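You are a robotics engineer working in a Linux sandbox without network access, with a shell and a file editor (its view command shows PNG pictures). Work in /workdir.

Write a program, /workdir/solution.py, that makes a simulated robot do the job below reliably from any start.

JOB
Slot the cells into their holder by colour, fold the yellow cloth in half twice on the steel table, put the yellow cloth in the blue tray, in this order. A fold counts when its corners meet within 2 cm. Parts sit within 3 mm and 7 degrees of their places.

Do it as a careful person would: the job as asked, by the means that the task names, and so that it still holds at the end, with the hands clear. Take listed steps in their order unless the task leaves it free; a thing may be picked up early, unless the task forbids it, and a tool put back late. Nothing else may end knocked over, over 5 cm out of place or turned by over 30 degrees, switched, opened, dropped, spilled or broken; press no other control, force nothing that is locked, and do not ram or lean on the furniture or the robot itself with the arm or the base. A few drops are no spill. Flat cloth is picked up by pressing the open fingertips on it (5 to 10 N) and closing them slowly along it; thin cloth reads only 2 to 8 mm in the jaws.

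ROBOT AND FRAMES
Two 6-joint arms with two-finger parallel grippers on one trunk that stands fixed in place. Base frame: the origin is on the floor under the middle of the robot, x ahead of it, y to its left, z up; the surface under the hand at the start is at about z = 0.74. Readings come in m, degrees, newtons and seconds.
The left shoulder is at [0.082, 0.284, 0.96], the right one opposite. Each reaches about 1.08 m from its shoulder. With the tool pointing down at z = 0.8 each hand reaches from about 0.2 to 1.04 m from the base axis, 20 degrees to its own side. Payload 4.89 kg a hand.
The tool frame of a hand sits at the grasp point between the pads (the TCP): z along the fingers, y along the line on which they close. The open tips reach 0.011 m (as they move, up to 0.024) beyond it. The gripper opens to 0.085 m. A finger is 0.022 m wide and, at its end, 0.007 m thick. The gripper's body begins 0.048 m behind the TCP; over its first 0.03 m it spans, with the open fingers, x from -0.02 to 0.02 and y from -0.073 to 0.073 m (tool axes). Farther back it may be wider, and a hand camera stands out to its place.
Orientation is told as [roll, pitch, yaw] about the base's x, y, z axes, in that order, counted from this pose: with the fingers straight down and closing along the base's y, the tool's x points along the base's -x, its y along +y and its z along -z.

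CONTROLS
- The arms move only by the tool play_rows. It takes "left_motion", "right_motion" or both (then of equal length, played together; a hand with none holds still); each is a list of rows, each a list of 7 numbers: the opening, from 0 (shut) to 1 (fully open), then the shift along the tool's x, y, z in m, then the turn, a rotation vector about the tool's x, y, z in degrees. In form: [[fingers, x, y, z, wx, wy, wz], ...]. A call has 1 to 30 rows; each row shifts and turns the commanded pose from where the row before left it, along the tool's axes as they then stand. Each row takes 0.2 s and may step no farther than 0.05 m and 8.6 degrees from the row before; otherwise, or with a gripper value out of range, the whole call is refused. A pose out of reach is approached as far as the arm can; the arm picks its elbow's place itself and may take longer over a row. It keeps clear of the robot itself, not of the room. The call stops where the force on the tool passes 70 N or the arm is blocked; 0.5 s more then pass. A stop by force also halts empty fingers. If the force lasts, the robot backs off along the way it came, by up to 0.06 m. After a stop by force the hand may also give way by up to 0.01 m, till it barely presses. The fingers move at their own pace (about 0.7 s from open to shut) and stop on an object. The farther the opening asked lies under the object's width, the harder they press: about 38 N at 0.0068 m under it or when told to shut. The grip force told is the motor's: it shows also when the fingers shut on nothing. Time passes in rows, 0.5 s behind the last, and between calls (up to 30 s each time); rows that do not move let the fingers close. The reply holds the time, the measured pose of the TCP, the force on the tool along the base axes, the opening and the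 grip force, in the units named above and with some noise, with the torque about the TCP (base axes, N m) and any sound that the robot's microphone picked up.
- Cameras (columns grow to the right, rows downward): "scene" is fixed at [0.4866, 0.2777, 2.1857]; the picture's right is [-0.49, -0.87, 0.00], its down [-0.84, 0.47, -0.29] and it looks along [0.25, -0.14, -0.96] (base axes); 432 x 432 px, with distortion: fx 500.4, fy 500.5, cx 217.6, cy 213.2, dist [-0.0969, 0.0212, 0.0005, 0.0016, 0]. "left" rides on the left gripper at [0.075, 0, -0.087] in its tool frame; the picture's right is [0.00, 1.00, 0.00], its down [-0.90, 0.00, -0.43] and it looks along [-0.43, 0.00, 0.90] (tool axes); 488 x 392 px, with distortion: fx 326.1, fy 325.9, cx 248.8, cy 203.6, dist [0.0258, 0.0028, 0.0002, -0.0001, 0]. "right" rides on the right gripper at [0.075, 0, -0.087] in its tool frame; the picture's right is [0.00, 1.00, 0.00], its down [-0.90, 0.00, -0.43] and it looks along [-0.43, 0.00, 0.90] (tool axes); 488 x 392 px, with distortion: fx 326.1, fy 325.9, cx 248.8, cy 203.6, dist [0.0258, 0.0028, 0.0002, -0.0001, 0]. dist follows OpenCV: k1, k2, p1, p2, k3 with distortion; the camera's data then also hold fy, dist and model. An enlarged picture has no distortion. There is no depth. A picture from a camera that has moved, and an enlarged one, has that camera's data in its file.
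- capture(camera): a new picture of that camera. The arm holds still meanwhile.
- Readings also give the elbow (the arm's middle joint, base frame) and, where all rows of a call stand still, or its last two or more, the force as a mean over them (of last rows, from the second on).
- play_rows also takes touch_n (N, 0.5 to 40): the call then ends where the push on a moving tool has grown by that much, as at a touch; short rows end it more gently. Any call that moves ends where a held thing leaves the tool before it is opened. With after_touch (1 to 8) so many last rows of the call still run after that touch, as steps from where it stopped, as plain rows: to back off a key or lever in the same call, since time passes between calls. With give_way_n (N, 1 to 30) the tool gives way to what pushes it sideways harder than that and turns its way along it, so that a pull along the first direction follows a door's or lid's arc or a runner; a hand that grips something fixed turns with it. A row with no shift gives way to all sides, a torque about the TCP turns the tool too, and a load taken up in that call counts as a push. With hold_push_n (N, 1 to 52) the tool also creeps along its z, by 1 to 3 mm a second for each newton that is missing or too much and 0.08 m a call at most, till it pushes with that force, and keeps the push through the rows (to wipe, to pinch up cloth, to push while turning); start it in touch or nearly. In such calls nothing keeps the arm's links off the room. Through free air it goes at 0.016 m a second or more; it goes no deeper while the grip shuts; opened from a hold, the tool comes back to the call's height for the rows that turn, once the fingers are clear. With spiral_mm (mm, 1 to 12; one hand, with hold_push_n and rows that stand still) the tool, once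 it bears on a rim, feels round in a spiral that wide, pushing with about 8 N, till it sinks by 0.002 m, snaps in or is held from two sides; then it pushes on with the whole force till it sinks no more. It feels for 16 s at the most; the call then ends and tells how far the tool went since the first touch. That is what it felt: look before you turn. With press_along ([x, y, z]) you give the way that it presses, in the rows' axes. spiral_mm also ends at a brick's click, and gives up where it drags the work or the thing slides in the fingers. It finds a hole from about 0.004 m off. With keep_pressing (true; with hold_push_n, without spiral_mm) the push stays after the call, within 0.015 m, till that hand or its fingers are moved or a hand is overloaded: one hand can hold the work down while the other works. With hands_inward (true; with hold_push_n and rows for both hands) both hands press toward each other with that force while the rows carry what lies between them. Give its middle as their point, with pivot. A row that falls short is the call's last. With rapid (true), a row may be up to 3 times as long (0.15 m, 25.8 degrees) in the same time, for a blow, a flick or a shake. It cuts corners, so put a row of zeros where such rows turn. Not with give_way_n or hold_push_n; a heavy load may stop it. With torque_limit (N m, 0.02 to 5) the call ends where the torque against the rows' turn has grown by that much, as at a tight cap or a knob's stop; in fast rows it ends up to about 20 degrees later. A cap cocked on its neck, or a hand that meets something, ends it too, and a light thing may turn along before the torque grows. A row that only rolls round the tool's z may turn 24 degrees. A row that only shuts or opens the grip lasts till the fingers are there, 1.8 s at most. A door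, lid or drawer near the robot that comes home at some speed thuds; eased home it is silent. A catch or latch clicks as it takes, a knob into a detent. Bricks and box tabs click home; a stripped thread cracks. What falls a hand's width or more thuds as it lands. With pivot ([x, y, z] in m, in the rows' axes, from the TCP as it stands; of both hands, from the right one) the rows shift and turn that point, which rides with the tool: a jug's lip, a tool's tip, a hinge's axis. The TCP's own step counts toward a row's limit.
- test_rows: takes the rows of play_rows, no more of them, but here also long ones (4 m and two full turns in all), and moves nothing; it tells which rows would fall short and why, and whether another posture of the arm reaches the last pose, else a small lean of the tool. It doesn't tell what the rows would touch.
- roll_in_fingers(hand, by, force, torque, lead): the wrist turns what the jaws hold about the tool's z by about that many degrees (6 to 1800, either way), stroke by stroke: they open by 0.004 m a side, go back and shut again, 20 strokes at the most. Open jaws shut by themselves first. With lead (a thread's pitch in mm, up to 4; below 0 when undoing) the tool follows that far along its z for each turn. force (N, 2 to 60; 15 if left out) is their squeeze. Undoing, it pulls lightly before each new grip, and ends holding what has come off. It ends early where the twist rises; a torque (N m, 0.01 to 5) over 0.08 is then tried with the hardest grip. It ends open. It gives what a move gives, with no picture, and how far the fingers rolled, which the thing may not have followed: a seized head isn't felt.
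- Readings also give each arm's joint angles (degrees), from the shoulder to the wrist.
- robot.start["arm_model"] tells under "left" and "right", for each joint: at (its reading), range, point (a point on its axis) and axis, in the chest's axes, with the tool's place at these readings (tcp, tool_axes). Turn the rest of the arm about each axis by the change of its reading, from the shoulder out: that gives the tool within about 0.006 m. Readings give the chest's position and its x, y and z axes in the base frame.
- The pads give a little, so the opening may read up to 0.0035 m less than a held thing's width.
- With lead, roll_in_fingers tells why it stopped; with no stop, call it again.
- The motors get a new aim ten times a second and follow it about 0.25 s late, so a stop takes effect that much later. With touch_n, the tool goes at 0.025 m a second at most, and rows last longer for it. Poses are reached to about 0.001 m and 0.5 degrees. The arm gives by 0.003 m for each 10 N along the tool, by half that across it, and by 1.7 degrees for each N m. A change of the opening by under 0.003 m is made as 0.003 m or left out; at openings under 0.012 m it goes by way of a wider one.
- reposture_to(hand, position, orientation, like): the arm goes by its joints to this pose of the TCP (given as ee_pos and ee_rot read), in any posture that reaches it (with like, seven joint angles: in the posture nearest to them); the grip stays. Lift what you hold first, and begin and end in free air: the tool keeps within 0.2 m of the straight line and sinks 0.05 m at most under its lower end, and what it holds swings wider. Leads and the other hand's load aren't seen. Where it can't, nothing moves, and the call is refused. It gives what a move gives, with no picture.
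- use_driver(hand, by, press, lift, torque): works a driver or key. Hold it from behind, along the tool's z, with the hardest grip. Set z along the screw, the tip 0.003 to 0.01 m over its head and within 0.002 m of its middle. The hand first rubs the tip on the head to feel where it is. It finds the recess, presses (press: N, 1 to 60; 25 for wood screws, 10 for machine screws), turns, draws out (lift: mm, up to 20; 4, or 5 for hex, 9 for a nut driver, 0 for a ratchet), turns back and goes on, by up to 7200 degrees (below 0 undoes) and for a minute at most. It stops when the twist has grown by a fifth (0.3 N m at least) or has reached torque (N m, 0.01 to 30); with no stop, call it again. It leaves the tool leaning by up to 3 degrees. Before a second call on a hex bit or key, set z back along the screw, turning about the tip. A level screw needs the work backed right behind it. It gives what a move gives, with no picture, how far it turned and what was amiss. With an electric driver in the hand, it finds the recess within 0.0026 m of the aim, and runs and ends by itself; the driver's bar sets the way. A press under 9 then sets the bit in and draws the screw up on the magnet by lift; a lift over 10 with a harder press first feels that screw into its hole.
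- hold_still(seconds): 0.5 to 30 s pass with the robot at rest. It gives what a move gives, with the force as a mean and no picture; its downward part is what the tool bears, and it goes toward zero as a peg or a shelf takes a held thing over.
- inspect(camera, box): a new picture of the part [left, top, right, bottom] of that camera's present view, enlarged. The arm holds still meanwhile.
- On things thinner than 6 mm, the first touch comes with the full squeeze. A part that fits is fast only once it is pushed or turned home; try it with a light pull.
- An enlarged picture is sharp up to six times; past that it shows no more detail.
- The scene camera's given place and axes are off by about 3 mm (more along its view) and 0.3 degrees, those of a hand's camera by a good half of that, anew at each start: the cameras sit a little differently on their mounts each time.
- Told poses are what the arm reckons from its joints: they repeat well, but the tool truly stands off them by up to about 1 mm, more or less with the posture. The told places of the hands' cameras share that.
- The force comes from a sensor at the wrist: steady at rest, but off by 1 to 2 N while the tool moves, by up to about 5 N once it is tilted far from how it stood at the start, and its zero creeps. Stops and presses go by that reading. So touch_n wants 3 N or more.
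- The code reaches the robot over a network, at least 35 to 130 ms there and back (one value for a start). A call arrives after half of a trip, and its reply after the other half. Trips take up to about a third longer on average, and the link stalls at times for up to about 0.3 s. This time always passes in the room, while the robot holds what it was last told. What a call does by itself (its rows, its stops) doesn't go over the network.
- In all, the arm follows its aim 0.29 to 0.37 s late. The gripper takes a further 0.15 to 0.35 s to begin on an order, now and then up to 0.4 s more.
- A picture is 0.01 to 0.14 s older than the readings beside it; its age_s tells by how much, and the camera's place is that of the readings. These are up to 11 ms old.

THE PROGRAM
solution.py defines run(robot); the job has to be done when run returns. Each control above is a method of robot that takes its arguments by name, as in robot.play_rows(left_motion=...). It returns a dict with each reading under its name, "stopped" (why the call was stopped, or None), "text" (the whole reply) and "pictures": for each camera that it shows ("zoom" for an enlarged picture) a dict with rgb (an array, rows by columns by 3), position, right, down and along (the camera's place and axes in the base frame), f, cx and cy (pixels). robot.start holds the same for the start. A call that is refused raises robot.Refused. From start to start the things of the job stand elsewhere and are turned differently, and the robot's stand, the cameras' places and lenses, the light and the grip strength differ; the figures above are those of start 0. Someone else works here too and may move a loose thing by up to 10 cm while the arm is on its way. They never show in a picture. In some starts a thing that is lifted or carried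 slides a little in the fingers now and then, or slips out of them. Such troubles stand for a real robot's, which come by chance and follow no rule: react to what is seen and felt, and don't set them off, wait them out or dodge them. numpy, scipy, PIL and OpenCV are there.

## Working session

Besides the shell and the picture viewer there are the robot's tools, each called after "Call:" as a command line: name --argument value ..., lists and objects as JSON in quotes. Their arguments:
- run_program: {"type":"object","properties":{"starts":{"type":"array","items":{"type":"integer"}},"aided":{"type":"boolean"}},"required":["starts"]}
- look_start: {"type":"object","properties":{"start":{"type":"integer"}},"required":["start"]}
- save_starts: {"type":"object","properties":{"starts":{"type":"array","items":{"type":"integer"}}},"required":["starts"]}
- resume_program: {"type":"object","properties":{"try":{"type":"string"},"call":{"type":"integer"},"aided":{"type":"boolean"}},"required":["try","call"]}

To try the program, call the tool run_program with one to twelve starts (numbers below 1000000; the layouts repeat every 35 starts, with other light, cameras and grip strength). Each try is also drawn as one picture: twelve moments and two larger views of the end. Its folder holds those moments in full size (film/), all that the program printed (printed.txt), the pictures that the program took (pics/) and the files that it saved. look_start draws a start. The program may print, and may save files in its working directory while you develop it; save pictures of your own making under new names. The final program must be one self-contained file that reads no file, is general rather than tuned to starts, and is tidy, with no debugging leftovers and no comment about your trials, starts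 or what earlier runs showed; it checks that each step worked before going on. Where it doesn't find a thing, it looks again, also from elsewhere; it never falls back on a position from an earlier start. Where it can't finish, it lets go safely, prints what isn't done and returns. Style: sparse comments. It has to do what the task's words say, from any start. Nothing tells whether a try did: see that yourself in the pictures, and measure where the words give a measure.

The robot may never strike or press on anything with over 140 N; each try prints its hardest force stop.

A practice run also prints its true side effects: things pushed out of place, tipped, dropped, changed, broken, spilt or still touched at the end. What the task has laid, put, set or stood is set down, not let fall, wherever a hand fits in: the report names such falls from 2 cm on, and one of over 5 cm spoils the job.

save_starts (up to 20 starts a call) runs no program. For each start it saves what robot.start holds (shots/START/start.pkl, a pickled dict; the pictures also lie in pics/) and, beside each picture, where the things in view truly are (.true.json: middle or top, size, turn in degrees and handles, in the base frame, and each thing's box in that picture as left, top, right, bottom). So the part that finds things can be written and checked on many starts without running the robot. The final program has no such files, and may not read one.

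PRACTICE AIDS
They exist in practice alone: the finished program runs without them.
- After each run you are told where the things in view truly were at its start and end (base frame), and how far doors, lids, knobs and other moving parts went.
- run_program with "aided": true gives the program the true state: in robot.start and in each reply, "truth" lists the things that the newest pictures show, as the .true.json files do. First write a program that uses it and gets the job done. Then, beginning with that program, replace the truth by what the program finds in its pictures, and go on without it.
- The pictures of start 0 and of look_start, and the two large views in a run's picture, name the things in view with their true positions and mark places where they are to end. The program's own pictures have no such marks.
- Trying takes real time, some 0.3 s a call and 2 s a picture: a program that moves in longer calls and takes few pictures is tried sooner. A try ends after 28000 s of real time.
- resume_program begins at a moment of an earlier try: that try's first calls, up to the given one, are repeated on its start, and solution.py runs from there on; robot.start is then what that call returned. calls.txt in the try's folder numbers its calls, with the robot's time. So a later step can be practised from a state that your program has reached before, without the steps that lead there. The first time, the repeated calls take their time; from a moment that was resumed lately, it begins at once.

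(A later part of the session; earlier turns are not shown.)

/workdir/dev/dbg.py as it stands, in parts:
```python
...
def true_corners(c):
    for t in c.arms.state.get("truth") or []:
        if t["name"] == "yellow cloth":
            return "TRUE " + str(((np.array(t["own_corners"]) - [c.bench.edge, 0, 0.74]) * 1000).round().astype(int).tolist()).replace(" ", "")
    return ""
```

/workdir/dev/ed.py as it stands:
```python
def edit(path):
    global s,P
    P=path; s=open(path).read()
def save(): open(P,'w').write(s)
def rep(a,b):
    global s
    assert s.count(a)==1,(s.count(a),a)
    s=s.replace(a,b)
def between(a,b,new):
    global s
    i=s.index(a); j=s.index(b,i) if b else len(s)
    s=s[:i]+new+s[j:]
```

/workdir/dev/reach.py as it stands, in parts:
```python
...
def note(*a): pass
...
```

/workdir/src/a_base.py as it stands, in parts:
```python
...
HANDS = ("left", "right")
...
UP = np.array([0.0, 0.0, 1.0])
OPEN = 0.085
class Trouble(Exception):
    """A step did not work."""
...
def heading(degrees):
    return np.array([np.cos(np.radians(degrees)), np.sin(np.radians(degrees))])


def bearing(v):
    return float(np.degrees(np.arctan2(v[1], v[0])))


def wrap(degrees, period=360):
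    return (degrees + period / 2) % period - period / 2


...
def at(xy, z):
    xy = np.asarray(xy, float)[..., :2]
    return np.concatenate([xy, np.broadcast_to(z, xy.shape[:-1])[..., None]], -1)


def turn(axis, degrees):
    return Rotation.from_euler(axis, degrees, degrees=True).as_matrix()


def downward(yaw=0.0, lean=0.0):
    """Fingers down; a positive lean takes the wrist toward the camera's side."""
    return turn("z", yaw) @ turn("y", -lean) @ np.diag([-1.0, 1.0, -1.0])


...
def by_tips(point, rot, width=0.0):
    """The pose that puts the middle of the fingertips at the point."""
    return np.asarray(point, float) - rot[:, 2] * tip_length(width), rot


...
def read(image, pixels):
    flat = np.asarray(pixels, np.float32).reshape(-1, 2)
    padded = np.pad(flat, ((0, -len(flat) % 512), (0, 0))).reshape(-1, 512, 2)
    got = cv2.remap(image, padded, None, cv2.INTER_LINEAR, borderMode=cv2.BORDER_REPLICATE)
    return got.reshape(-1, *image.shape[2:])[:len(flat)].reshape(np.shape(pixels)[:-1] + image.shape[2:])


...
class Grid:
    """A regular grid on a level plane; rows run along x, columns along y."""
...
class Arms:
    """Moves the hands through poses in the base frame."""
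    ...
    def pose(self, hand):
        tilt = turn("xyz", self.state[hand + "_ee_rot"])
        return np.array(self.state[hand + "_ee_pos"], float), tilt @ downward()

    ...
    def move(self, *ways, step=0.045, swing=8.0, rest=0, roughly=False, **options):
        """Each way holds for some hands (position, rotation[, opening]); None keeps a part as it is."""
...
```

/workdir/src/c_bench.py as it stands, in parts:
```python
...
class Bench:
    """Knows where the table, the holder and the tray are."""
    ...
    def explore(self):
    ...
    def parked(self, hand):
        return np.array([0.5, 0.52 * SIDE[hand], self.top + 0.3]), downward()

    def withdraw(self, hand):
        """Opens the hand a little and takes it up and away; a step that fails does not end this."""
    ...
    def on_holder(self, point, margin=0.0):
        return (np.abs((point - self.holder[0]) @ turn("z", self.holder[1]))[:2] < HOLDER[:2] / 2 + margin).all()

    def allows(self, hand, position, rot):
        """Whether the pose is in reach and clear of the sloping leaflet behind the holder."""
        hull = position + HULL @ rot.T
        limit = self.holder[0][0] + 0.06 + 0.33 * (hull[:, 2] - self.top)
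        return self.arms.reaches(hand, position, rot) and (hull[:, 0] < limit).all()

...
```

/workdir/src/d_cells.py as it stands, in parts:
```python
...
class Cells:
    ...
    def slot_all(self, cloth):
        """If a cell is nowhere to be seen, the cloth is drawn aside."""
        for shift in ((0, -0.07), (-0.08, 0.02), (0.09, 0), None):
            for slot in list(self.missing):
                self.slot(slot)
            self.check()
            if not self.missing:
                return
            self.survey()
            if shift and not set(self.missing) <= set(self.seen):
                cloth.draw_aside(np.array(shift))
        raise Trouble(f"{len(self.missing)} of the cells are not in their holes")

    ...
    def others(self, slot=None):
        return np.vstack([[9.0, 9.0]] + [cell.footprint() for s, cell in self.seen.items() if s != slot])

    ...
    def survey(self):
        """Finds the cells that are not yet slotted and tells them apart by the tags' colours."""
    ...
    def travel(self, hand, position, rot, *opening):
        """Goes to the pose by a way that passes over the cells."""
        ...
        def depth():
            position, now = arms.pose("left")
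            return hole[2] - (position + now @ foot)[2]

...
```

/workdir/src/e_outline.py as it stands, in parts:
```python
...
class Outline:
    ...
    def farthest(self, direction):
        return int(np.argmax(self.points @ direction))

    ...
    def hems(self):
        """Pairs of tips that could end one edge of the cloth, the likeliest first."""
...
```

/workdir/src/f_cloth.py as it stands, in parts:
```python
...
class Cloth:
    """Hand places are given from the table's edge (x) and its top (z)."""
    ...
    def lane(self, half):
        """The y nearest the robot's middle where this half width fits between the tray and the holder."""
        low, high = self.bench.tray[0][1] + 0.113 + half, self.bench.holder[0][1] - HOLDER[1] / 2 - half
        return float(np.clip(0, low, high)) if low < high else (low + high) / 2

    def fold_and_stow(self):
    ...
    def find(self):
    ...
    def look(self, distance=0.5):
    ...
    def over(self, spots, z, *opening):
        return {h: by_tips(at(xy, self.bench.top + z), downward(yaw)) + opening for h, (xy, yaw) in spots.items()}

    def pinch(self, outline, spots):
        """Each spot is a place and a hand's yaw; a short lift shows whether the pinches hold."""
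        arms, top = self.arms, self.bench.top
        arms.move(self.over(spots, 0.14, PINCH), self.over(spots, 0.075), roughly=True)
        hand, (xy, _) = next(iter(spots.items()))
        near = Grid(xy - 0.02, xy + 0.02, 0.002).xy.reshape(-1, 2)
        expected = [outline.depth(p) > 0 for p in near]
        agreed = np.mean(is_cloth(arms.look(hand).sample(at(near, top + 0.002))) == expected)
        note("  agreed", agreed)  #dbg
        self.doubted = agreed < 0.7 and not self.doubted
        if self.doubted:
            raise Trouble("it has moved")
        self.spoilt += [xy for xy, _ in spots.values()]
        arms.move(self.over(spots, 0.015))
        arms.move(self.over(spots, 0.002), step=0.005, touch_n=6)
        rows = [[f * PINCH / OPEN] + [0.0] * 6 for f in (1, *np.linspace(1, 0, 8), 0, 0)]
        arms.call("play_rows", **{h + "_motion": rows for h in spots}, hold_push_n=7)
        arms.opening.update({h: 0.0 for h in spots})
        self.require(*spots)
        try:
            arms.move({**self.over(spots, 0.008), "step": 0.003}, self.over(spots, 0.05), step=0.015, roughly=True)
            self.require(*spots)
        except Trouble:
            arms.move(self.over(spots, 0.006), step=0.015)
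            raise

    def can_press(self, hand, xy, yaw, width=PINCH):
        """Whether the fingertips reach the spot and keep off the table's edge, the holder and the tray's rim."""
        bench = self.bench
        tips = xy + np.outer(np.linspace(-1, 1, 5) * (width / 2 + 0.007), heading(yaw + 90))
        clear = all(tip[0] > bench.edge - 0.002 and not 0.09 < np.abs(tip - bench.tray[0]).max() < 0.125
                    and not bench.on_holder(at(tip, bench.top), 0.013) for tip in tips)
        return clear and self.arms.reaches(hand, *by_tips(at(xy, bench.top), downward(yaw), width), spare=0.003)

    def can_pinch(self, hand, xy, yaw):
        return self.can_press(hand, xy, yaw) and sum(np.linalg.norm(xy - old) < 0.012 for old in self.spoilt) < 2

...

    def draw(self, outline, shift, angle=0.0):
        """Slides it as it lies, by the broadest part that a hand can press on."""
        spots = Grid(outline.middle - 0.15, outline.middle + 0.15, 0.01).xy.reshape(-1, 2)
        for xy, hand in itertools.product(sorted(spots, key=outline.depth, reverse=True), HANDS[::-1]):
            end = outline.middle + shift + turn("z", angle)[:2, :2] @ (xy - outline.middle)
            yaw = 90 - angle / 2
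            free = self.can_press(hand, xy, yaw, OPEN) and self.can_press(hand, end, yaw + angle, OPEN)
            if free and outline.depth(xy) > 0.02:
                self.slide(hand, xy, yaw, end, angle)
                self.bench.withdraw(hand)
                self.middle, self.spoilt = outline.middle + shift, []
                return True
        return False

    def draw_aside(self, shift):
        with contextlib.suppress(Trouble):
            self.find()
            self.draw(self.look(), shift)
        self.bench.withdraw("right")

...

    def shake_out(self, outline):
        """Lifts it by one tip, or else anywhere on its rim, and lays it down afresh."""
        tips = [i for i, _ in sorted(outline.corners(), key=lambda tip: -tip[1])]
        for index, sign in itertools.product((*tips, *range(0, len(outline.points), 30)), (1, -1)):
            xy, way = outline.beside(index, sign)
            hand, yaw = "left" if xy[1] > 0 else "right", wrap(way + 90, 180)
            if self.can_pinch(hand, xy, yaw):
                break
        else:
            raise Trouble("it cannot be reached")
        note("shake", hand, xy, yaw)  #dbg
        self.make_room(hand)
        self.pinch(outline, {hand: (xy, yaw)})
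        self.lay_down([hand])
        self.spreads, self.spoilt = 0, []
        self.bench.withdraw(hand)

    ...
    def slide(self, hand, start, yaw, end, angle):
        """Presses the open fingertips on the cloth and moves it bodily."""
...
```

View /workdir/view/a.png

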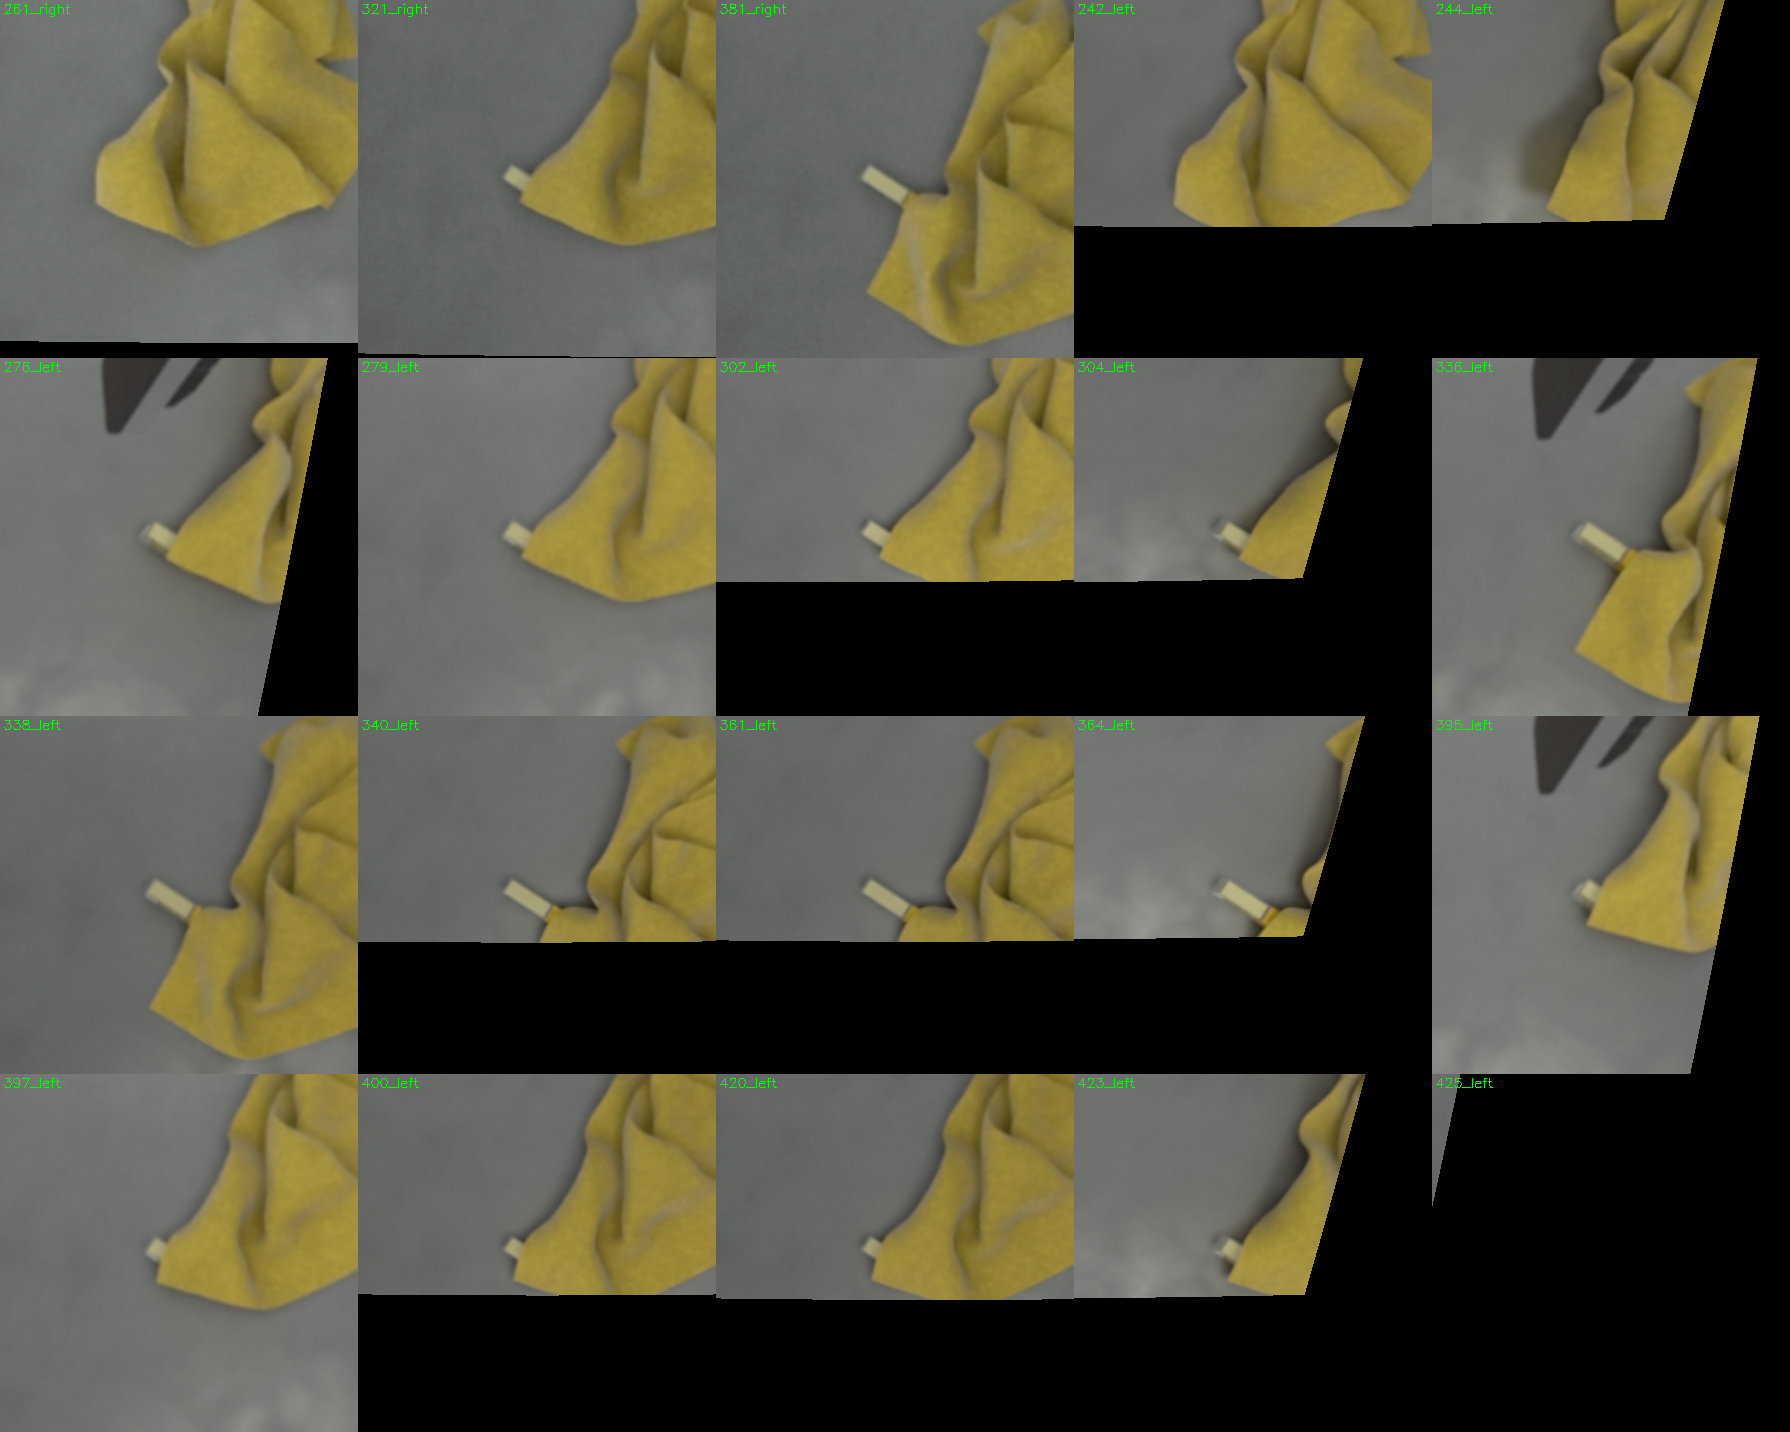

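```bash
cd /workdir && python3 - <<'EOF'
exec(open('dev/ed.py').read())
edit('src/f_cloth.py')
rep('''        arms.move(self.over(spots, 0.015))
        arms.move(self.over(spots, 0.002), step=0.005, touch_n=6)
''','''        arms.move(self.over(spots, 0.002), step=0.005, touch_n=6)
        if any(arms.pose(h)[0][2] > top + 0.045 for h in spots):
            raise Trouble("something is under it")
''')
between('''    def draw(self, outline, shift''','''    def shake_out''','''    def spots_on(self, outline):
        """Places well within the outline, the deepest first."""
        spots = Grid(outline.middle - 0.2, outline.middle + 0.2, 0.01).xy.reshape(-1, 2)
        return sorted((xy for xy in spots if outline.depth(xy) > 0.02), key=outline.depth, reverse=True)

    def turn_back(self, way):
        """Lifts the part that lies farthest along the way off what it covers and lays it nearer the middle."""
        try:
            self.find()
            outline = self.look()
            tip, yaw = outline[outline.farthest(way)], wrap(bearing(way), 180)
            near = [xy for xy in self.spots_on(outline) if 0.06 < np.linalg.norm(xy - tip) < 0.085]
            for xy in [xy for xy in near if self.can_pinch("right", xy, yaw)][:1]:
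                note("turn back", xy, tip, true_corners(self))  #dbg
                self.pinch(outline, {"right": (xy, yaw)})
                path = (0.02, 0.15), (-0.02, 0.14), (-0.05, 0.07), (-0.09, 0.025)
                self.arms.move(*[self.over({"right": (xy + s * way, yaw)}, z) for s, z in path], step=0.02)
        except Trouble as trouble:
            print("The cloth was not turned back:", trouble)
        self.bench.withdraw("right")

    def bring_near(self, outline):
        """Slides it as it lies to where both hands reach it, with its likeliest edge turned to the robot."""
        middle = np.array([self.bench.edge + 0.16, self.lane(0.175)])
        angle = next((wrap(90 - bearing(outline[a] - outline[b]), 180) for a, b in outline.hems()), 0.0)
        in_tray = np.abs(outline.middle - self.bench.tray[0]).max() < 0.15
        note("bring", middle - outline.middle, angle)  #dbg
        if in_tray or (np.linalg.norm(middle - outline.middle) < 0.04 and abs(angle) < 30):
            return False
        for xy, hand in itertools.product(self.spots_on(outline), HANDS[::-1]):
            end, yaw = middle + turn("z", angle)[:2, :2] @ (xy - outline.middle), 90 - angle / 2
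            if self.can_press(hand, xy, yaw, OPEN) and self.can_press(hand, end, yaw + angle, OPEN):
                self.slide(hand, xy, yaw, end, angle)
                self.bench.withdraw(hand)
                self.middle, self.spoilt = middle, []
                return True
        return False

''')
save()
edit('src/d_cells.py')
rep('''"""If a cell is nowhere to be seen, the cloth is drawn aside."""
        for shift in ((0, -0.07), (-0.08, 0.02), (0.09, 0), None):''','''"""If a cell is nowhere to be seen, one side of the cloth after another is turned back."""
        for side in (90, 90, 170, 10, None):''')
rep('''            if shift and not set(self.missing) <= set(self.seen):
                cloth.draw_aside(np.array(shift))''','''            if side and not set(self.missing) <= set(self.seen):
                cloth.turn_back(heading(side))''')
save()
EOF
cat > dev/knock.py <<'EOF'


def run(robot):
    arms = Arms(robot)
    bench = Bench(arms)
    cloth = Cloth(arms, bench)
    bench.explore()
    cells = Cells(arms, bench)
    cells.survey()
    if 2 in cells.seen and not (abs(bench.tray[0][1] + 0.4) < 0.01 and bench.edge < 0.59):
        rng = np.random.default_rng(int(bench.holder[0][0] * 1e6))
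        order = sorted(cells.seen, key=lambda s: -np.linalg.norm(cells.others(s) - cells.seen[s].origin[:2], axis=1).min())
        for slot in order[:3]:
            o = cells.seen[slot].origin
            for _ in range(30):
                a = rng.uniform(0, 360); u = at(heading(a), 0.0)
                pts = [o + s * u for s in (-0.035, 0.05)]
                if all(np.linalg.norm(cells.others(slot) - p[:2], axis=1).min() > 0.035 and p[0] > bench.edge + 0.02 and not bench.on_holder(p, 0.03) for p in pts):
                    break
            else:
                continue
            rot = downward(wrap(a + 90, 180))
            if not bench.allows("left", *by_tips(o + 0.02 * u, rot)): continue
            cells.travel("left", *by_tips(o - 0.025 * u - 0.005 * UP, rot), 0.0)
            arms.move({"left": by_tips(o + 0.012 * u - 0.005 * UP, rot)}, step=0.01)
            note("KNOCKED", slot, o, a)
        cells.travel("left", *bench.parked("left"), OPEN)
        cells.seen = {}
        knocked = True
    else:
        knocked = False
    try:
        cells.slot_all(cloth)
    except Trouble as t:
        print("GAVE UP", t)
    note("CELLS DONE")
    if not knocked:
        try:
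            cloth.fold_and_stow()
        except Trouble as t:
            print("GAVE UP", t)
        arms.look("right")
        note("END", true_corners(cloth))
    for hand in HANDS:
        bench.withdraw(hand)
EOF
./build.sh dev/knock.py
```

```text
1586 solution.py
```

Call:
run_program --starts '[852061,21,56,91,126,1,3,6,9,19,18]' --aided true

```text
start 852061: the program ran to its end; ended at 1124 s after 534 calls; force stops 0; side effects: none; picture: runs/044_start852061/film.png
truly, at the start (base frame, m): red reference cell middle [0.79, 0.455, 0.764], turned 120.0 degrees; orange reference cell middle [0.734, 0.154, 0.764], turned 1.0 degrees; green reference cell middle [0.673, 0.329, 0.764], turned 85.0 degrees; blue reference cell middle [0.709, 0.055, 0.764], turned -72.0 degrees; purple reference cell middle [0.785, 0.216, 0.764], turned -52.0 degrees; pink reference cell middle [0.804, 0.114, 0.764], turned -103.0 degrees; white reference cell middle [0.771, 0.405, 0.764], turned -126.0 degrees; grey reference cell middle [0.81, 0.027, 0.764], turned 32.0 degrees; black reference cell middle [0.732, 0.109, 0.764], turned 71.0 degrees; yellow cloth middle [0.804, -0.074, 0.759], its own corners [[0.824, -0.05, 0.742], [0.814, -0.153, 0.741], [0.784, -0.179, 0.741], [0.706, 0.027, 0.768]], 29% lying open; steel table top [0.974, -0.06, 0.74], turned -90.0 degrees; cel tray top [0.79, -0.4, 0.744], turned -90.0 degrees; wooden cell holder middle [0.86, 0.25, 0.753], turned -90.0 degrees
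truly, at the end (base frame, m): red reference cell middle [0.885, 0.331, 0.772], turned -90.0 degrees; orange reference cell middle [0.885, 0.291, 0.772], turned -90.0 degrees; yellow reference cell middle [0.885, 0.251, 0.772], turned -91.0 degrees; green reference cell middle [0.885, 0.211, 0.772], turned -90.0 degrees; blue reference cell middle [0.886, 0.17, 0.772], turned -90.0 degrees; purple reference cell middle [0.843, 0.33, 0.772], turned -90.0 degrees; pink reference cell middle [0.843, 0.29, 0.772], turned -90.0 degrees; white reference cell middle [0.843, 0.25, 0.772], turned -90.0 degrees; grey reference cell middle [0.843, 0.21, 0.772], turned -90.0 degrees; black reference cell middle [0.843, 0.171, 0.772], turned -90.0 degrees; yellow cloth middle [0.809, -0.01, 0.749], its own corners [[0.671, -0.118, 0.746], [0.839, -0.131, 0.755], [0.78, 0.046, 0.745], [0.749, 0.072, 0.746]], 43% lying open; steel table top [0.974, -0.06, 0.74], turned -90.0 degrees; cel tray top [0.79, -0.4, 0.744], turned -90.0 degrees; blue tray middle [0.79, -0.4, 0.751], turned -90.0 degrees
Trying the cloth again: it has moved
Trying the cloth again: it has moved
GAVE UP the cloth is not folded and in the tray

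start 21: the program ran to its end; ended at 1122 s after 550 calls; force stops 0; side effects: none; picture: runs/044_start21/film.png
truly, at the start (base frame, m): red reference cell middle [0.79, 0.455, 0.764], turned 120.0 degrees; orange reference cell middle [0.734, 0.154, 0.764], turned 1.0 degrees; green reference cell middle [0.673, 0.329, 0.764], turned 85.0 degrees; blue reference cell middle [0.709, 0.055, 0.764], turned -72.0 degrees; purple reference cell middle [0.785, 0.216, 0.764], turned -52.0 degrees; pink reference cell middle [0.804, 0.114, 0.764], turned -103.0 degrees; white reference cell middle [0.771, 0.405, 0.764], turned -126.0 degrees; grey reference cell middle [0.81, 0.027, 0.764], turned 32.0 degrees; black reference cell middle [0.732, 0.109, 0.764], turned 71.0 degrees; yellow cloth middle [0.804, -0.074, 0.759], its own corners [[0.824, -0.05, 0.742], [0.814, -0.153, 0.741], [0.784, -0.179, 0.741], [0.706, 0.027, 0.768]], 29% lying open; steel table top [0.974, -0.06, 0.74], turned -90.0 degrees; cel tray top [0.79, -0.4, 0.744], turned -90.0 degrees; wooden cell holder middle [0.86, 0.25, 0.753], turned -90.0 degrees; blue tray middle [0.79, -0.4, 0.751], turned -90.0 degrees
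truly, at the end (base frame, m): red reference cell middle [0.884, 0.329, 0.772], turned -90.0 degrees; orange reference cell middle [0.884, 0.29, 0.772], turned -90.0 degrees; yellow reference cell middle [0.884, 0.25, 0.772], turned -90.0 degrees; green reference cell middle [0.883, 0.21, 0.772], turned -90.0 degrees; purple reference cell middle [0.842, 0.329, 0.772], turned -90.0 degrees; pink reference cell middle [0.842, 0.29, 0.772], turned -90.0 degrees; white reference cell middle [0.842, 0.249, 0.772], turned -90.0 degrees; grey reference cell middle [0.842, 0.21, 0.772], turned -89.0 degrees; yellow cloth middle [0.792, -0.4, 0.748], its own corners [[0.721, -0.323, 0.751], [0.718, -0.327, 0.751], [0.717, -0.332, 0.745], [0.719, -0.324, 0.75]], 26% lying open; steel table top [0.974, -0.06, 0.74], turned -90.0 degrees; cel tray top [0.79, -0.4, 0.744], turned -90.0 degrees; blue tray middle [0.79, -0.4, 0.751], turned -90.0 degrees
Trying the cloth again: it has moved

start 56: the program ran to its end; ended at 1096 s after 587 calls; force stops 0; side effects: none; picture: runs/044_start56/film.png
truly, at the start (base frame, m): red reference cell middle [0.79, 0.455, 0.764], turned 120.0 degrees; orange reference cell middle [0.734, 0.154, 0.764], turned 1.0 degrees; green reference cell middle [0.673, 0.329, 0.764], turned 85.0 degrees; blue reference cell middle [0.709, 0.055, 0.764], turned -72.0 degrees; purple reference cell middle [0.785, 0.216, 0.764], turned -52.0 degrees; pink reference cell middle [0.804, 0.114, 0.764], turned -103.0 degrees; white reference cell middle [0.771, 0.405, 0.764], turned -126.0 degrees; grey reference cell middle [0.81, 0.027, 0.764], turned 32.0 degrees; black reference cell middle [0.732, 0.109, 0.764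], turned 71.0 degrees; yellow cloth middle [0.804, -0.074, 0.759], its own corners [[0.824, -0.05, 0.742], [0.814, -0.153, 0.741], [0.784, -0.179, 0.741], [0.706, 0.027, 0.768]], 29% lying open; steel table top [0.974, -0.06, 0.74], turned -90.0 degrees; cel tray top [0.79, -0.4, 0.744], turned -90.0 degrees; wooden cell holder middle [0.86, 0.25, 0.753], turned -90.0 degrees; blue tray middle [0.79, -0.4, 0.751], turned -90.0 degrees
truly, at the end (base frame, m): red reference cell middle [0.884, 0.329, 0.772], turned -90.0 degrees; orange reference cell middle [0.884, 0.29, 0.772], turned -91.0 degrees; yellow reference cell middle [0.884, 0.25, 0.772], turned -90.0 degrees; green reference cell middle [0.883, 0.21, 0.772], turned -90.0 degrees; blue reference cell middle [0.884, 0.17, 0.772], turned -90.0 degrees; purple reference cell middle [0.842, 0.33, 0.772], turned -91.0 degrees; pink reference cell middle [0.843, 0.29, 0.772], turned -90.0 degrees; white reference cell middle [0.842, 0.25, 0.772], turned -91.0 degrees; grey reference cell middle [0.842, 0.209, 0.772], turned -90.0 degrees; black reference cell middle [0.842, 0.169, 0.772], turned -90.0 degrees; yellow cloth middle [0.788, -0.399, 0.748], its own corners [[0.712, -0.322, 0.747], [0.715, -0.324, 0.746], [0.712, -0.33, 0.745], [0.711, -0.327, 0.749]], 27% lying open; steel table top [0.974, -0.06, 0.74], turned -90.0 degrees; cel tray top [0.79, -0.4, 0.744], turned -90.0 degrees; blue tray middle [0.79, -0.4, 0.751], turned -90.0 degrees
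Trying the cloth again: the two pinches are too close together
Trying the cloth again: it does not slide into place
Trying the cloth again: it does not slide into place

start 91: the program ran to its end; ended at 1131 s after 553 calls; force stops 0; side effects: none; picture: runs/044_start91/film.png
truly, at the start (base frame, m): red reference cell middle [0.79, 0.455, 0.764], turned 120.0 degrees; orange reference cell middle [0.734, 0.154, 0.764], turned 1.0 degrees; green reference cell middle [0.673, 0.329, 0.764], turned 85.0 degrees; blue reference cell middle [0.709, 0.055, 0.764], turned -72.0 degrees; purple reference cell middle [0.785, 0.216, 0.764], turned -52.0 degrees; pink reference cell middle [0.804, 0.114, 0.764], turned -103.0 degrees; white reference cell middle [0.771, 0.405, 0.764], turned -126.0 degrees; grey reference cell middle [0.81, 0.027, 0.764], turned 32.0 degrees; black reference cell middle [0.732, 0.109, 0.764], turned 71.0 degrees; yellow cloth middle [0.804, -0.074, 0.759], its own corners [[0.824, -0.05, 0.742], [0.814, -0.153, 0.741], [0.784, -0.179, 0.741], [0.706, 0.027, 0.768]], 29% lying open; steel table top [0.974, -0.06, 0.74], turned -90.0 degrees; cel tray top [0.79, -0.4, 0.744], turned -90.0 degrees; wooden cell holder middle [0.86, 0.25, 0.753], turned -90.0 degrees; blue tray middle [0.79, -0.4, 0.751], turned -90.0 degrees
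truly, at the end (base frame, m): red reference cell middle [0.884, 0.33, 0.772], turned -90.0 degrees; orange reference cell middle [0.884, 0.29, 0.772], turned -90.0 degrees; yellow reference cell middle [0.883, 0.249, 0.772], turned -90.0 degrees; green reference cell middle [0.883, 0.21, 0.772], turned -91.0 degrees; blue reference cell middle [0.883, 0.17, 0.772], turned -90.0 degrees; purple reference cell middle [0.842, 0.33, 0.772], turned -90.0 degrees; pink reference cell middle [0.842, 0.289, 0.772], turned -90.0 degrees; white reference cell middle [0.841, 0.25, 0.772], turned -91.0 degrees; grey reference cell middle [0.841, 0.21, 0.772], turned -91.0 degrees; black reference cell middle [0.841, 0.17, 0.772], turned -91.0 degrees; yellow cloth middle [0.756, -0.024, 0.742], its own corners [[0.842, -0.182, 0.743], [0.842, 0.131, 0.743], [0.607, 0.131, 0.747], [0.617, -0.164, 0.753]], 86% lying open; steel table top [0.974, -0.06, 0.74], turned -90.0 degrees; cel tray top [0.79, -0.4, 0.744], turned -90.0 degrees; blue tray middle [0.79, -0.4, 0.751], turned -90.0 degrees
Trying the cloth again: it has moved
Trying the cloth again: it has moved
GAVE UP the cloth is not folded and in the tray

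start 126: the program ran to its end; ended at 1175 s after 588 calls; force stops 0; side effects: none; picture: runs/044_start126/film.png
truly, at the start (base frame, m): red reference cell middle [0.79, 0.455, 0.764], turned 120.0 degrees; orange reference cell middle [0.734, 0.154, 0.764], turned 1.0 degrees; green reference cell middle [0.673, 0.329, 0.764], turned 85.0 degrees; blue reference cell middle [0.709, 0.055, 0.764], turned -72.0 degrees; purple reference cell middle [0.785, 0.216, 0.764], turned -52.0 degrees; pink reference cell middle [0.804, 0.114, 0.764], turned -103.0 degrees; white reference cell middle [0.771, 0.405, 0.764], turned -126.0 degrees; grey reference cell middle [0.81, 0.027, 0.764], turned 32.0 degrees; black reference cell middle [0.732, 0.109, 0.764], turned 71.0 degrees; yellow cloth middle [0.804, -0.074, 0.759], its own corners [[0.824, -0.05, 0.742], [0.814, -0.153, 0.741], [0.784, -0.179, 0.741], [0.706, 0.027, 0.768]], 29% lying open; steel table top [0.974, -0.06, 0.74], turned -90.0 degrees; cel tray top [0.79, -0.4, 0.744], turned -90.0 degrees; wooden cell holder middle [0.86, 0.25, 0.753], turned -90.0 degrees
truly, at the end (base frame, m): red reference cell middle [0.884, 0.331, 0.772], turned -90.0 degrees; orange reference cell middle [0.884, 0.291, 0.772], turned -90.0 degrees; yellow reference cell middle [0.884, 0.251, 0.772], turned -90.0 degrees; green reference cell middle [0.884, 0.211, 0.772], turned -90.0 degrees; blue reference cell middle [0.884, 0.171, 0.772], turned -90.0 degrees; purple reference cell middle [0.842, 0.331, 0.772], turned -90.0 degrees; pink reference cell middle [0.842, 0.291, 0.772], turned -90.0 degrees; white reference cell middle [0.842, 0.251, 0.772], turned -90.0 degrees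; grey reference cell middle [0.843, 0.211, 0.772], turned -90.0 degrees; black reference cell middle [0.843, 0.171, 0.772], turned -90.0 degrees; yellow cloth middle [0.599, 0.109, 0.741], its own corners [[0.682, 0.091, 0.744], [0.597, 0.078, 0.632], [0.599, 0.042, 0.767], [0.633, 0.244, 0.779]], 29% lying open; steel table top [0.974, -0.06, 0.74], turned -90.0 degrees; cel tray top [0.79, -0.4, 0.744], turned -90.0 degrees; blue tray middle [0.79, -0.4, 0.751], turned -90.0 degrees
GAVE UP the cloth is not folded and in the tray

start 1: the program ran to its end; ended at 417 s after 244 calls; force stops 0; side effects: none; picture: runs/044_start1/film.png
truly, at the start (base frame, m): red reference cell middle [0.859, 0.511, 0.764], turned 95.0 degrees; orange reference cell middle [0.67, 0.192, 0.764], turned 160.0 degrees; yellow reference cell middle [0.74, 0.27, 0.764], turned -51.0 degrees; green reference cell middle [0.722, 0.491, 0.764], turned -72.0 degrees; blue reference cell middle [0.627, 0.205, 0.764], turned 122.0 degrees; purple reference cell middle [0.672, 0.29, 0.764], turned 136.0 degrees; pink reference cell middle [0.86, 0.135, 0.764], turned -57.0 degrees; white reference cell middle [0.689, 0.461, 0.764], turned 90.0 degrees; black reference cell middle [0.633, 0.253, 0.764], turned 58.0 degrees; yellow cloth middle [0.759, -0.023, 0.758], its own corners [[0.753, 0.042, 0.742], [0.835, -0.063, 0.741], [0.778, -0.127, 0.741], [0.608, 0.02, 0.741]], 31% lying open; steel table top [0.974, -0.01, 0.74], turned -90.0 degrees; cel tray top [0.79, -0.35, 0.744], turned -90.0 degrees; wooden cell holder middle [0.86, 0.3, 0.753], turned -90.0 degrees; blue tray middle [0.79, -0.35, 0.751], turned -90.0 degrees
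truly, at the end (base frame, m): red reference cell middle [0.881, 0.379, 0.772], turned -90.0 degrees; orange reference cell middle [0.881, 0.339, 0.772], turned -90.0 degrees; yellow reference cell middle [0.881, 0.3, 0.772], turned -90.0 degrees; green reference cell middle [0.881, 0.26, 0.772], turned -90.0 degrees; blue reference cell middle [0.88, 0.22, 0.772], turned -90.0 degrees; purple reference cell middle [0.839, 0.38, 0.772], turned -90.0 degrees; pink reference cell middle [0.839, 0.34, 0.772], turned -91.0 degrees; white reference cell middle [0.839, 0.3, 0.772], turned -90.0 degrees; grey reference cell middle [0.839, 0.26, 0.772], turned -90.0 degrees; black reference cell middle [0.838, 0.22, 0.772], turned -90.0 degrees; yellow cloth middle [0.759, -0.023, 0.758], its own corners [[0.753, 0.042, 0.742], [0.835, -0.063, 0.741], [0.778, -0.127, 0.741], [0.608, 0.02, 0.741]], 31% lying open; steel table top [0.974, -0.01, 0.74], turned -90.0 degrees; cel tray top [0.79, -0.35, 0.744], turned -90.0 degrees; blue tray middle [0.79, -0.35, 0.751], turned -90.0 degrees

start 3: the program ran to its end; ended at 443 s after 251 calls; force stops 0; side effects: none; picture: runs/044_start3/film.png
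truly, at the start (base frame, m): red reference cell middle [0.843, 0.384, 0.764], turned 149.0 degrees; orange reference cell middle [0.708, 0.18, 0.764], turned 61.0 degrees; yellow reference cell middle [0.843, -0.005, 0.764], turned 94.0 degrees; green reference cell middle [0.668, 0.222, 0.764], turned 102.0 degrees; blue reference cell middle [0.711, 0.052, 0.764], turned 117.0 degrees; purple reference cell middle [0.829, 0.172, 0.764], turned -167.0 degrees; pink reference cell middle [0.757, 0.104, 0.764], turned 64.0 degrees; white reference cell middle [0.765, 0.287, 0.764], turned -21.0 degrees; grey reference cell middle [0.805, 0.107, 0.764], turned -85.0 degrees; black reference cell middle [0.757, 0.226, 0.764], turned -89.0 degrees; yellow cloth middle [0.87, -0.147, 0.756], its own corners [[0.876, -0.113, 0.741], [0.947, -0.179, 0.741], [0.89, -0.246, 0.741], [0.739, -0.064, 0.741]], 31% lying open; steel table top [1.024, -0.11, 0.74], turned -90.0 degrees; cel tray top [0.84, -0.45, 0.744], turned -90.0 degrees; wooden cell holder middle [0.91, 0.2, 0.753], turned -90.0 degrees; blue tray middle [0.84, -0.45, 0.751], turned -90.0 degrees
truly, at the end (base frame, m): red reference cell middle [0.934, 0.28, 0.772], turned -90.0 degrees; orange reference cell middle [0.934, 0.24, 0.772], turned -90.0 degrees; yellow reference cell middle [0.935, 0.2, 0.772], turned -90.0 degrees; green reference cell middle [0.935, 0.16, 0.772], turned -90.0 degrees; blue reference cell middle [0.935, 0.12, 0.772], turned -90.0 degrees; purple reference cell middle [0.892, 0.28, 0.772], turned -90.0 degrees; pink reference cell middle [0.892, 0.24, 0.772], turned -90.0 degrees; white reference cell middle [0.892, 0.2, 0.772], turned -90.0 degrees; grey reference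 cell middle [0.893, 0.16, 0.772], turned -90.0 degrees; black reference cell middle [0.893, 0.12, 0.772], turned -90.0 degrees; yellow cloth middle [0.87, -0.147, 0.756], its own corners [[0.876, -0.113, 0.741], [0.947, -0.179, 0.741], [0.89, -0.246, 0.741], [0.739, -0.064, 0.741]], 31% lying open; steel table top [1.024, -0.11, 0.74], turned -90.0 degrees; cel tray top [0.84, -0.45, 0.744], turned -90.0 degrees

start 6: the program ran to its end; ended at 458 s after 256 calls; force stops 0; side effects: none; picture: runs/044_start6/film.png
truly, at the start (base frame, m): red reference cell middle [0.743, 0.354, 0.764], turned 6.0 degrees; orange reference cell middle [0.819, 0.481, 0.764], turned 132.0 degrees; yellow reference cell middle [0.833, 0.265, 0.764], turned 70.0 degrees; green reference cell middle [0.809, 0.551, 0.764], turned 152.0 degrees; blue reference cell middle [0.791, 0.377, 0.764], turned -122.0 degrees; purple reference cell middle [0.72, 0.411, 0.764], turned 61.0 degrees; pink reference cell middle [0.798, 0.262, 0.764], turned -124.0 degrees; white reference cell middle [0.793, 0.418, 0.764], turned -19.0 degrees; grey reference cell middle [0.805, 0.203, 0.764], turned 92.0 degrees; black reference cell middle [0.824, 0.333, 0.764], turned -99.0 degrees; yellow cloth middle [0.885, -0.003, 0.759], its own corners [[0.896, 0.045, 0.741], [0.941, -0.061, 0.741], [0.881, -0.102, 0.741], [0.774, 0.098, 0.741]], 31% lying open; steel table top [1.074, 0.04, 0.74], turned -90.0 degrees; cel tray top [0.89, -0.3, 0.744], turned -90.0 degrees
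truly, at the end (base frame, m): red reference cell middle [0.978, 0.43, 0.772], turned -91.0 degrees; orange reference cell middle [0.978, 0.391, 0.772], turned -91.0 degrees; yellow reference cell middle [0.977, 0.35, 0.772], turned -91.0 degrees; green reference cell middle [0.977, 0.311, 0.772], turned -91.0 degrees; blue reference cell middle [0.976, 0.271, 0.772], turned -90.0 degrees; purple reference cell middle [0.936, 0.431, 0.772], turned -90.0 degrees; pink reference cell middle [0.935, 0.39, 0.772], turned -91.0 degrees; white reference cell middle [0.935, 0.351, 0.772], turned -90.0 degrees; grey reference cell middle [0.935, 0.31, 0.772], turned -90.0 degrees; black reference cell middle [0.935, 0.271, 0.772], turned -90.0 degrees; yellow cloth middle [0.885, -0.003, 0.759], its own corners [[0.896, 0.045, 0.741], [0.941, -0.061, 0.741], [0.881, -0.102, 0.741], [0.774, 0.098, 0.741]], 31% lying open; steel table top [1.074, 0.04, 0.74], turned -90.0 degrees; cel tray top [0.89, -0.3, 0.744], turned -90.0 degrees

start 9: the program ran to its end; ended at 422 s after 240 calls; force stops 0; side effects: none; picture: runs/044_start9/film.png
truly, at the start (base frame, m): red reference cell middle [0.762, 0.387, 0.764], turned 150.0 degrees; orange reference cell middle [0.721, 0.317, 0.764], turned -127.0 degrees; yellow reference cell middle [0.682, 0.049, 0.764], turned -44.0 degrees; green reference cell middle [0.611, 0.241, 0.764], turned -164.0 degrees; blue reference cell middle [0.653, 0.101, 0.764], turned -112.0 degrees; purple reference cell middle [0.737, 0.151, 0.764], turned 129.0 degrees; pink reference cell middle [0.768, 0.049, 0.764], turned 81.0 degrees; white reference cell middle [0.672, 0.185, 0.764], turned 38.0 degrees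; grey reference cell middle [0.635, 0.168, 0.764], turned 136.0 degrees; black reference cell middle [0.707, 0.237, 0.764], turned -127.0 degrees; yellow cloth middle [0.75, -0.092, 0.758], its own corners [[0.778, -0.056, 0.741], [0.801, -0.164, 0.741], [0.725, -0.211, 0.741], [0.64, 0.015, 0.742]], 31% lying open; steel table top [0.974, -0.11, 0.74], turned -90.0 degrees; cel tray top [0.79, -0.45, 0.744], turned -90.0 degrees; blue tray middle [0.79, -0.45, 0.751], turned -90.0 degrees; wooden cell holder middle [0.86, 0.2, 0.753], turned -90.0 degrees
truly, at the end (base frame, m): red reference cell middle [0.882, 0.28, 0.772], turned -90.0 degrees; orange reference cell middle [0.882, 0.239, 0.772], turned -90.0 degrees; yellow reference cell middle [0.882, 0.199, 0.772], turned -90.0 degrees; green reference cell middle [0.881, 0.159, 0.772], turned -90.0 degrees; blue reference cell middle [0.881, 0.119, 0.772], turned -90.0 degrees; purple reference cell middle [0.84, 0.279, 0.772], turned -90.0 degrees; pink reference cell middle [0.84, 0.239, 0.772], turned -90.0 degrees; white reference cell middle [0.84, 0.2, 0.772], turned -90.0 degrees; grey reference cell middle [0.839, 0.16, 0.772], turned -91.0 degrees; black reference cell middle [0.84, 0.119, 0.772], turned -90.0 degrees; yellow cloth middle [0.75, -0.092, 0.758], its own corners [[0.778, -0.056, 0.741], [0.801, -0.164, 0.741], [0.725, -0.211, 0.741], [0.64, 0.015, 0.742]], 31% lying open; steel table top [0.974, -0.11, 0.74], turned -90.0 degrees; cel tray top [0.79, -0.45, 0.744], turned -90.0 degrees; blue tray middle [0.79, -0.45, 0.751], turned -90.0 degrees

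start 19: the program ran to its end; ended at 474 s after 269 calls; force stops 0; side effects: none; picture: runs/044_start19/film.png
truly, at the start (base frame, m): red reference cell middle [0.812, 0.363, 0.764], turned -156.0 degrees; orange reference cell middle [0.839, 0.21, 0.764], turned 10.0 degrees; yellow reference cell middle [0.775, 0.148, 0.764], turned -51.0 degrees; green reference cell middle [0.845, 0.51, 0.764], turned -9.0 degrees; blue reference cell middle [0.757, 0.196, 0.764], turned -138.0 degrees; purple reference cell middle [0.858, 0.31, 0.764], turned -67.0 degrees; pink reference cell middle [0.897, 0.217, 0.764], turned 96.0 degrees; white reference cell middle [0.859, 0.426, 0.764], turned 129.0 degrees; grey reference cell middle [0.717, 0.173, 0.764], turned 7.0 degrees; black reference cell middle [0.877, 0.392, 0.764], turned 28.0 degrees; yellow cloth middle [0.867, -0.021, 0.758], its own corners [[0.86, 0.028, 0.741], [0.952, -0.048, 0.741], [0.918, -0.104, 0.741], [0.71, 0.005, 0.741]], 31% lying open; steel table top [1.074, 0.04, 0.74], turned -90.0 degrees; cel tray top [0.89, -0.3, 0.744], turned -90.0 degrees; wooden cell holder middle [0.96, 0.35, 0.753], turned -90.0 degrees
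truly, at the end (base frame, m): red reference cell middle [0.984, 0.429, 0.772], turned -90.0 degrees; orange reference cell middle [0.984, 0.39, 0.772], turned -90.0 degrees; yellow reference cell middle [0.984, 0.35, 0.772], turned -90.0 degrees; green reference cell middle [0.985, 0.31, 0.772], turned -90.0 degrees; blue reference cell middle [0.985, 0.27, 0.772], turned -90.0 degrees; purple reference cell middle [0.942, 0.429, 0.772], turned -90.0 degrees; pink reference cell middle [0.942, 0.389, 0.772], turned -90.0 degrees; white reference cell middle [0.944, 0.35, 0.772], turned -90.0 degrees; grey reference cell middle [0.943, 0.309, 0.772], turned -90.0 degrees; black reference cell middle [0.944, 0.269, 0.772], turned -90.0 degrees; yellow cloth middle [0.867, -0.021, 0.758], its own corners [[0.86, 0.028, 0.741], [0.952, -0.048, 0.741], [0.918, -0.104, 0.741], [0.71, 0.005, 0.741]], 31% lying open; steel table top [1.074, 0.04, 0.74], turned -90.0 degrees; cel tray top [0.89, -0.3, 0.744], turned -90.0 degrees

start 18: the program ran to its end; ended at 529 s after 323 calls; force stops 0; side effects: none; picture: runs/044_start18/film.png
truly, at the start (base frame, m): red reference cell middle [0.897, 0.324, 0.764], turned -119.0 degrees; orange reference cell middle [0.694, 0.11, 0.764], turned 44.0 degrees; yellow reference cell middle [0.81, 0.018, 0.764], turned 83.0 degrees; green reference cell middle [0.677, 0.302, 0.764], turned -121.0 degrees; blue reference cell middle [0.776, 0.052, 0.764], turned 172.0 degrees; purple reference cell middle [0.736, 0.121, 0.764], turned -82.0 degrees; pink reference cell middle [0.925, -0.019, 0.764], turned -79.0 degrees; white reference cell middle [0.793, 0.273, 0.764], turned 152.0 degrees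; grey reference cell middle [0.757, -0.058, 0.764], turned -47.0 degrees; black reference cell middle [0.793, 0.124, 0.764], turned -99.0 degrees; yellow cloth middle [0.844, -0.207, 0.756], its own corners [[0.846, -0.15, 0.741], [0.916, -0.247, 0.741], [0.852, -0.325, 0.741], [0.7, -0.141, 0.741]], 33% lying open; steel table top [1.024, -0.16, 0.74], turned -90.0 degrees; cel tray top [0.84, -0.5, 0.744], turned -90.0 degrees; blue tray middle [0.84, -0.5, 0.751], turned -90.0 degrees; wooden cell holder middle [0.91, 0.15, 0.753], turned -90.0 degrees
truly, at the end (base frame, m): red reference cell middle [0.931, 0.23, 0.772], turned -91.0 degrees; orange reference cell middle [0.931, 0.19, 0.772], turned -92.0 degrees; yellow reference cell middle [0.93, 0.15, 0.772], turned -91.0 degrees; green reference cell middle [0.93, 0.111, 0.772], turned -91.0 degrees; blue reference cell middle [0.93, 0.07, 0.772], turned -90.0 degrees; purple reference cell middle [0.889, 0.231, 0.772], turned -90.0 degrees; pink reference cell middle [0.889, 0.191, 0.772], turned -91.0 degrees; white reference cell middle [0.889, 0.151, 0.772], turned -90.0 degrees; grey reference cell middle [0.888, 0.11, 0.772], turned -90.0 degrees; black reference cell middle [0.888, 0.07, 0.772], turned -90.0 degrees; yellow cloth middle [0.844, -0.207, 0.756], its own corners [[0.846, -0.15, 0.741], [0.916, -0.247, 0.741], [0.852, -0.325, 0.741], [0.7, -0.141, 0.741]], 33% lying open; steel table top [1.024, -0.16, 0.74], turned -90.0 degrees; cel tray top [0.84, -0.5, 0.744], turned -90.0 degrees
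Trying a cell again: it is not where it was
Trying a cell again: it is not where it was
Trying a cell again: it is not where it was
Trying a cell again: it is not where it was
```

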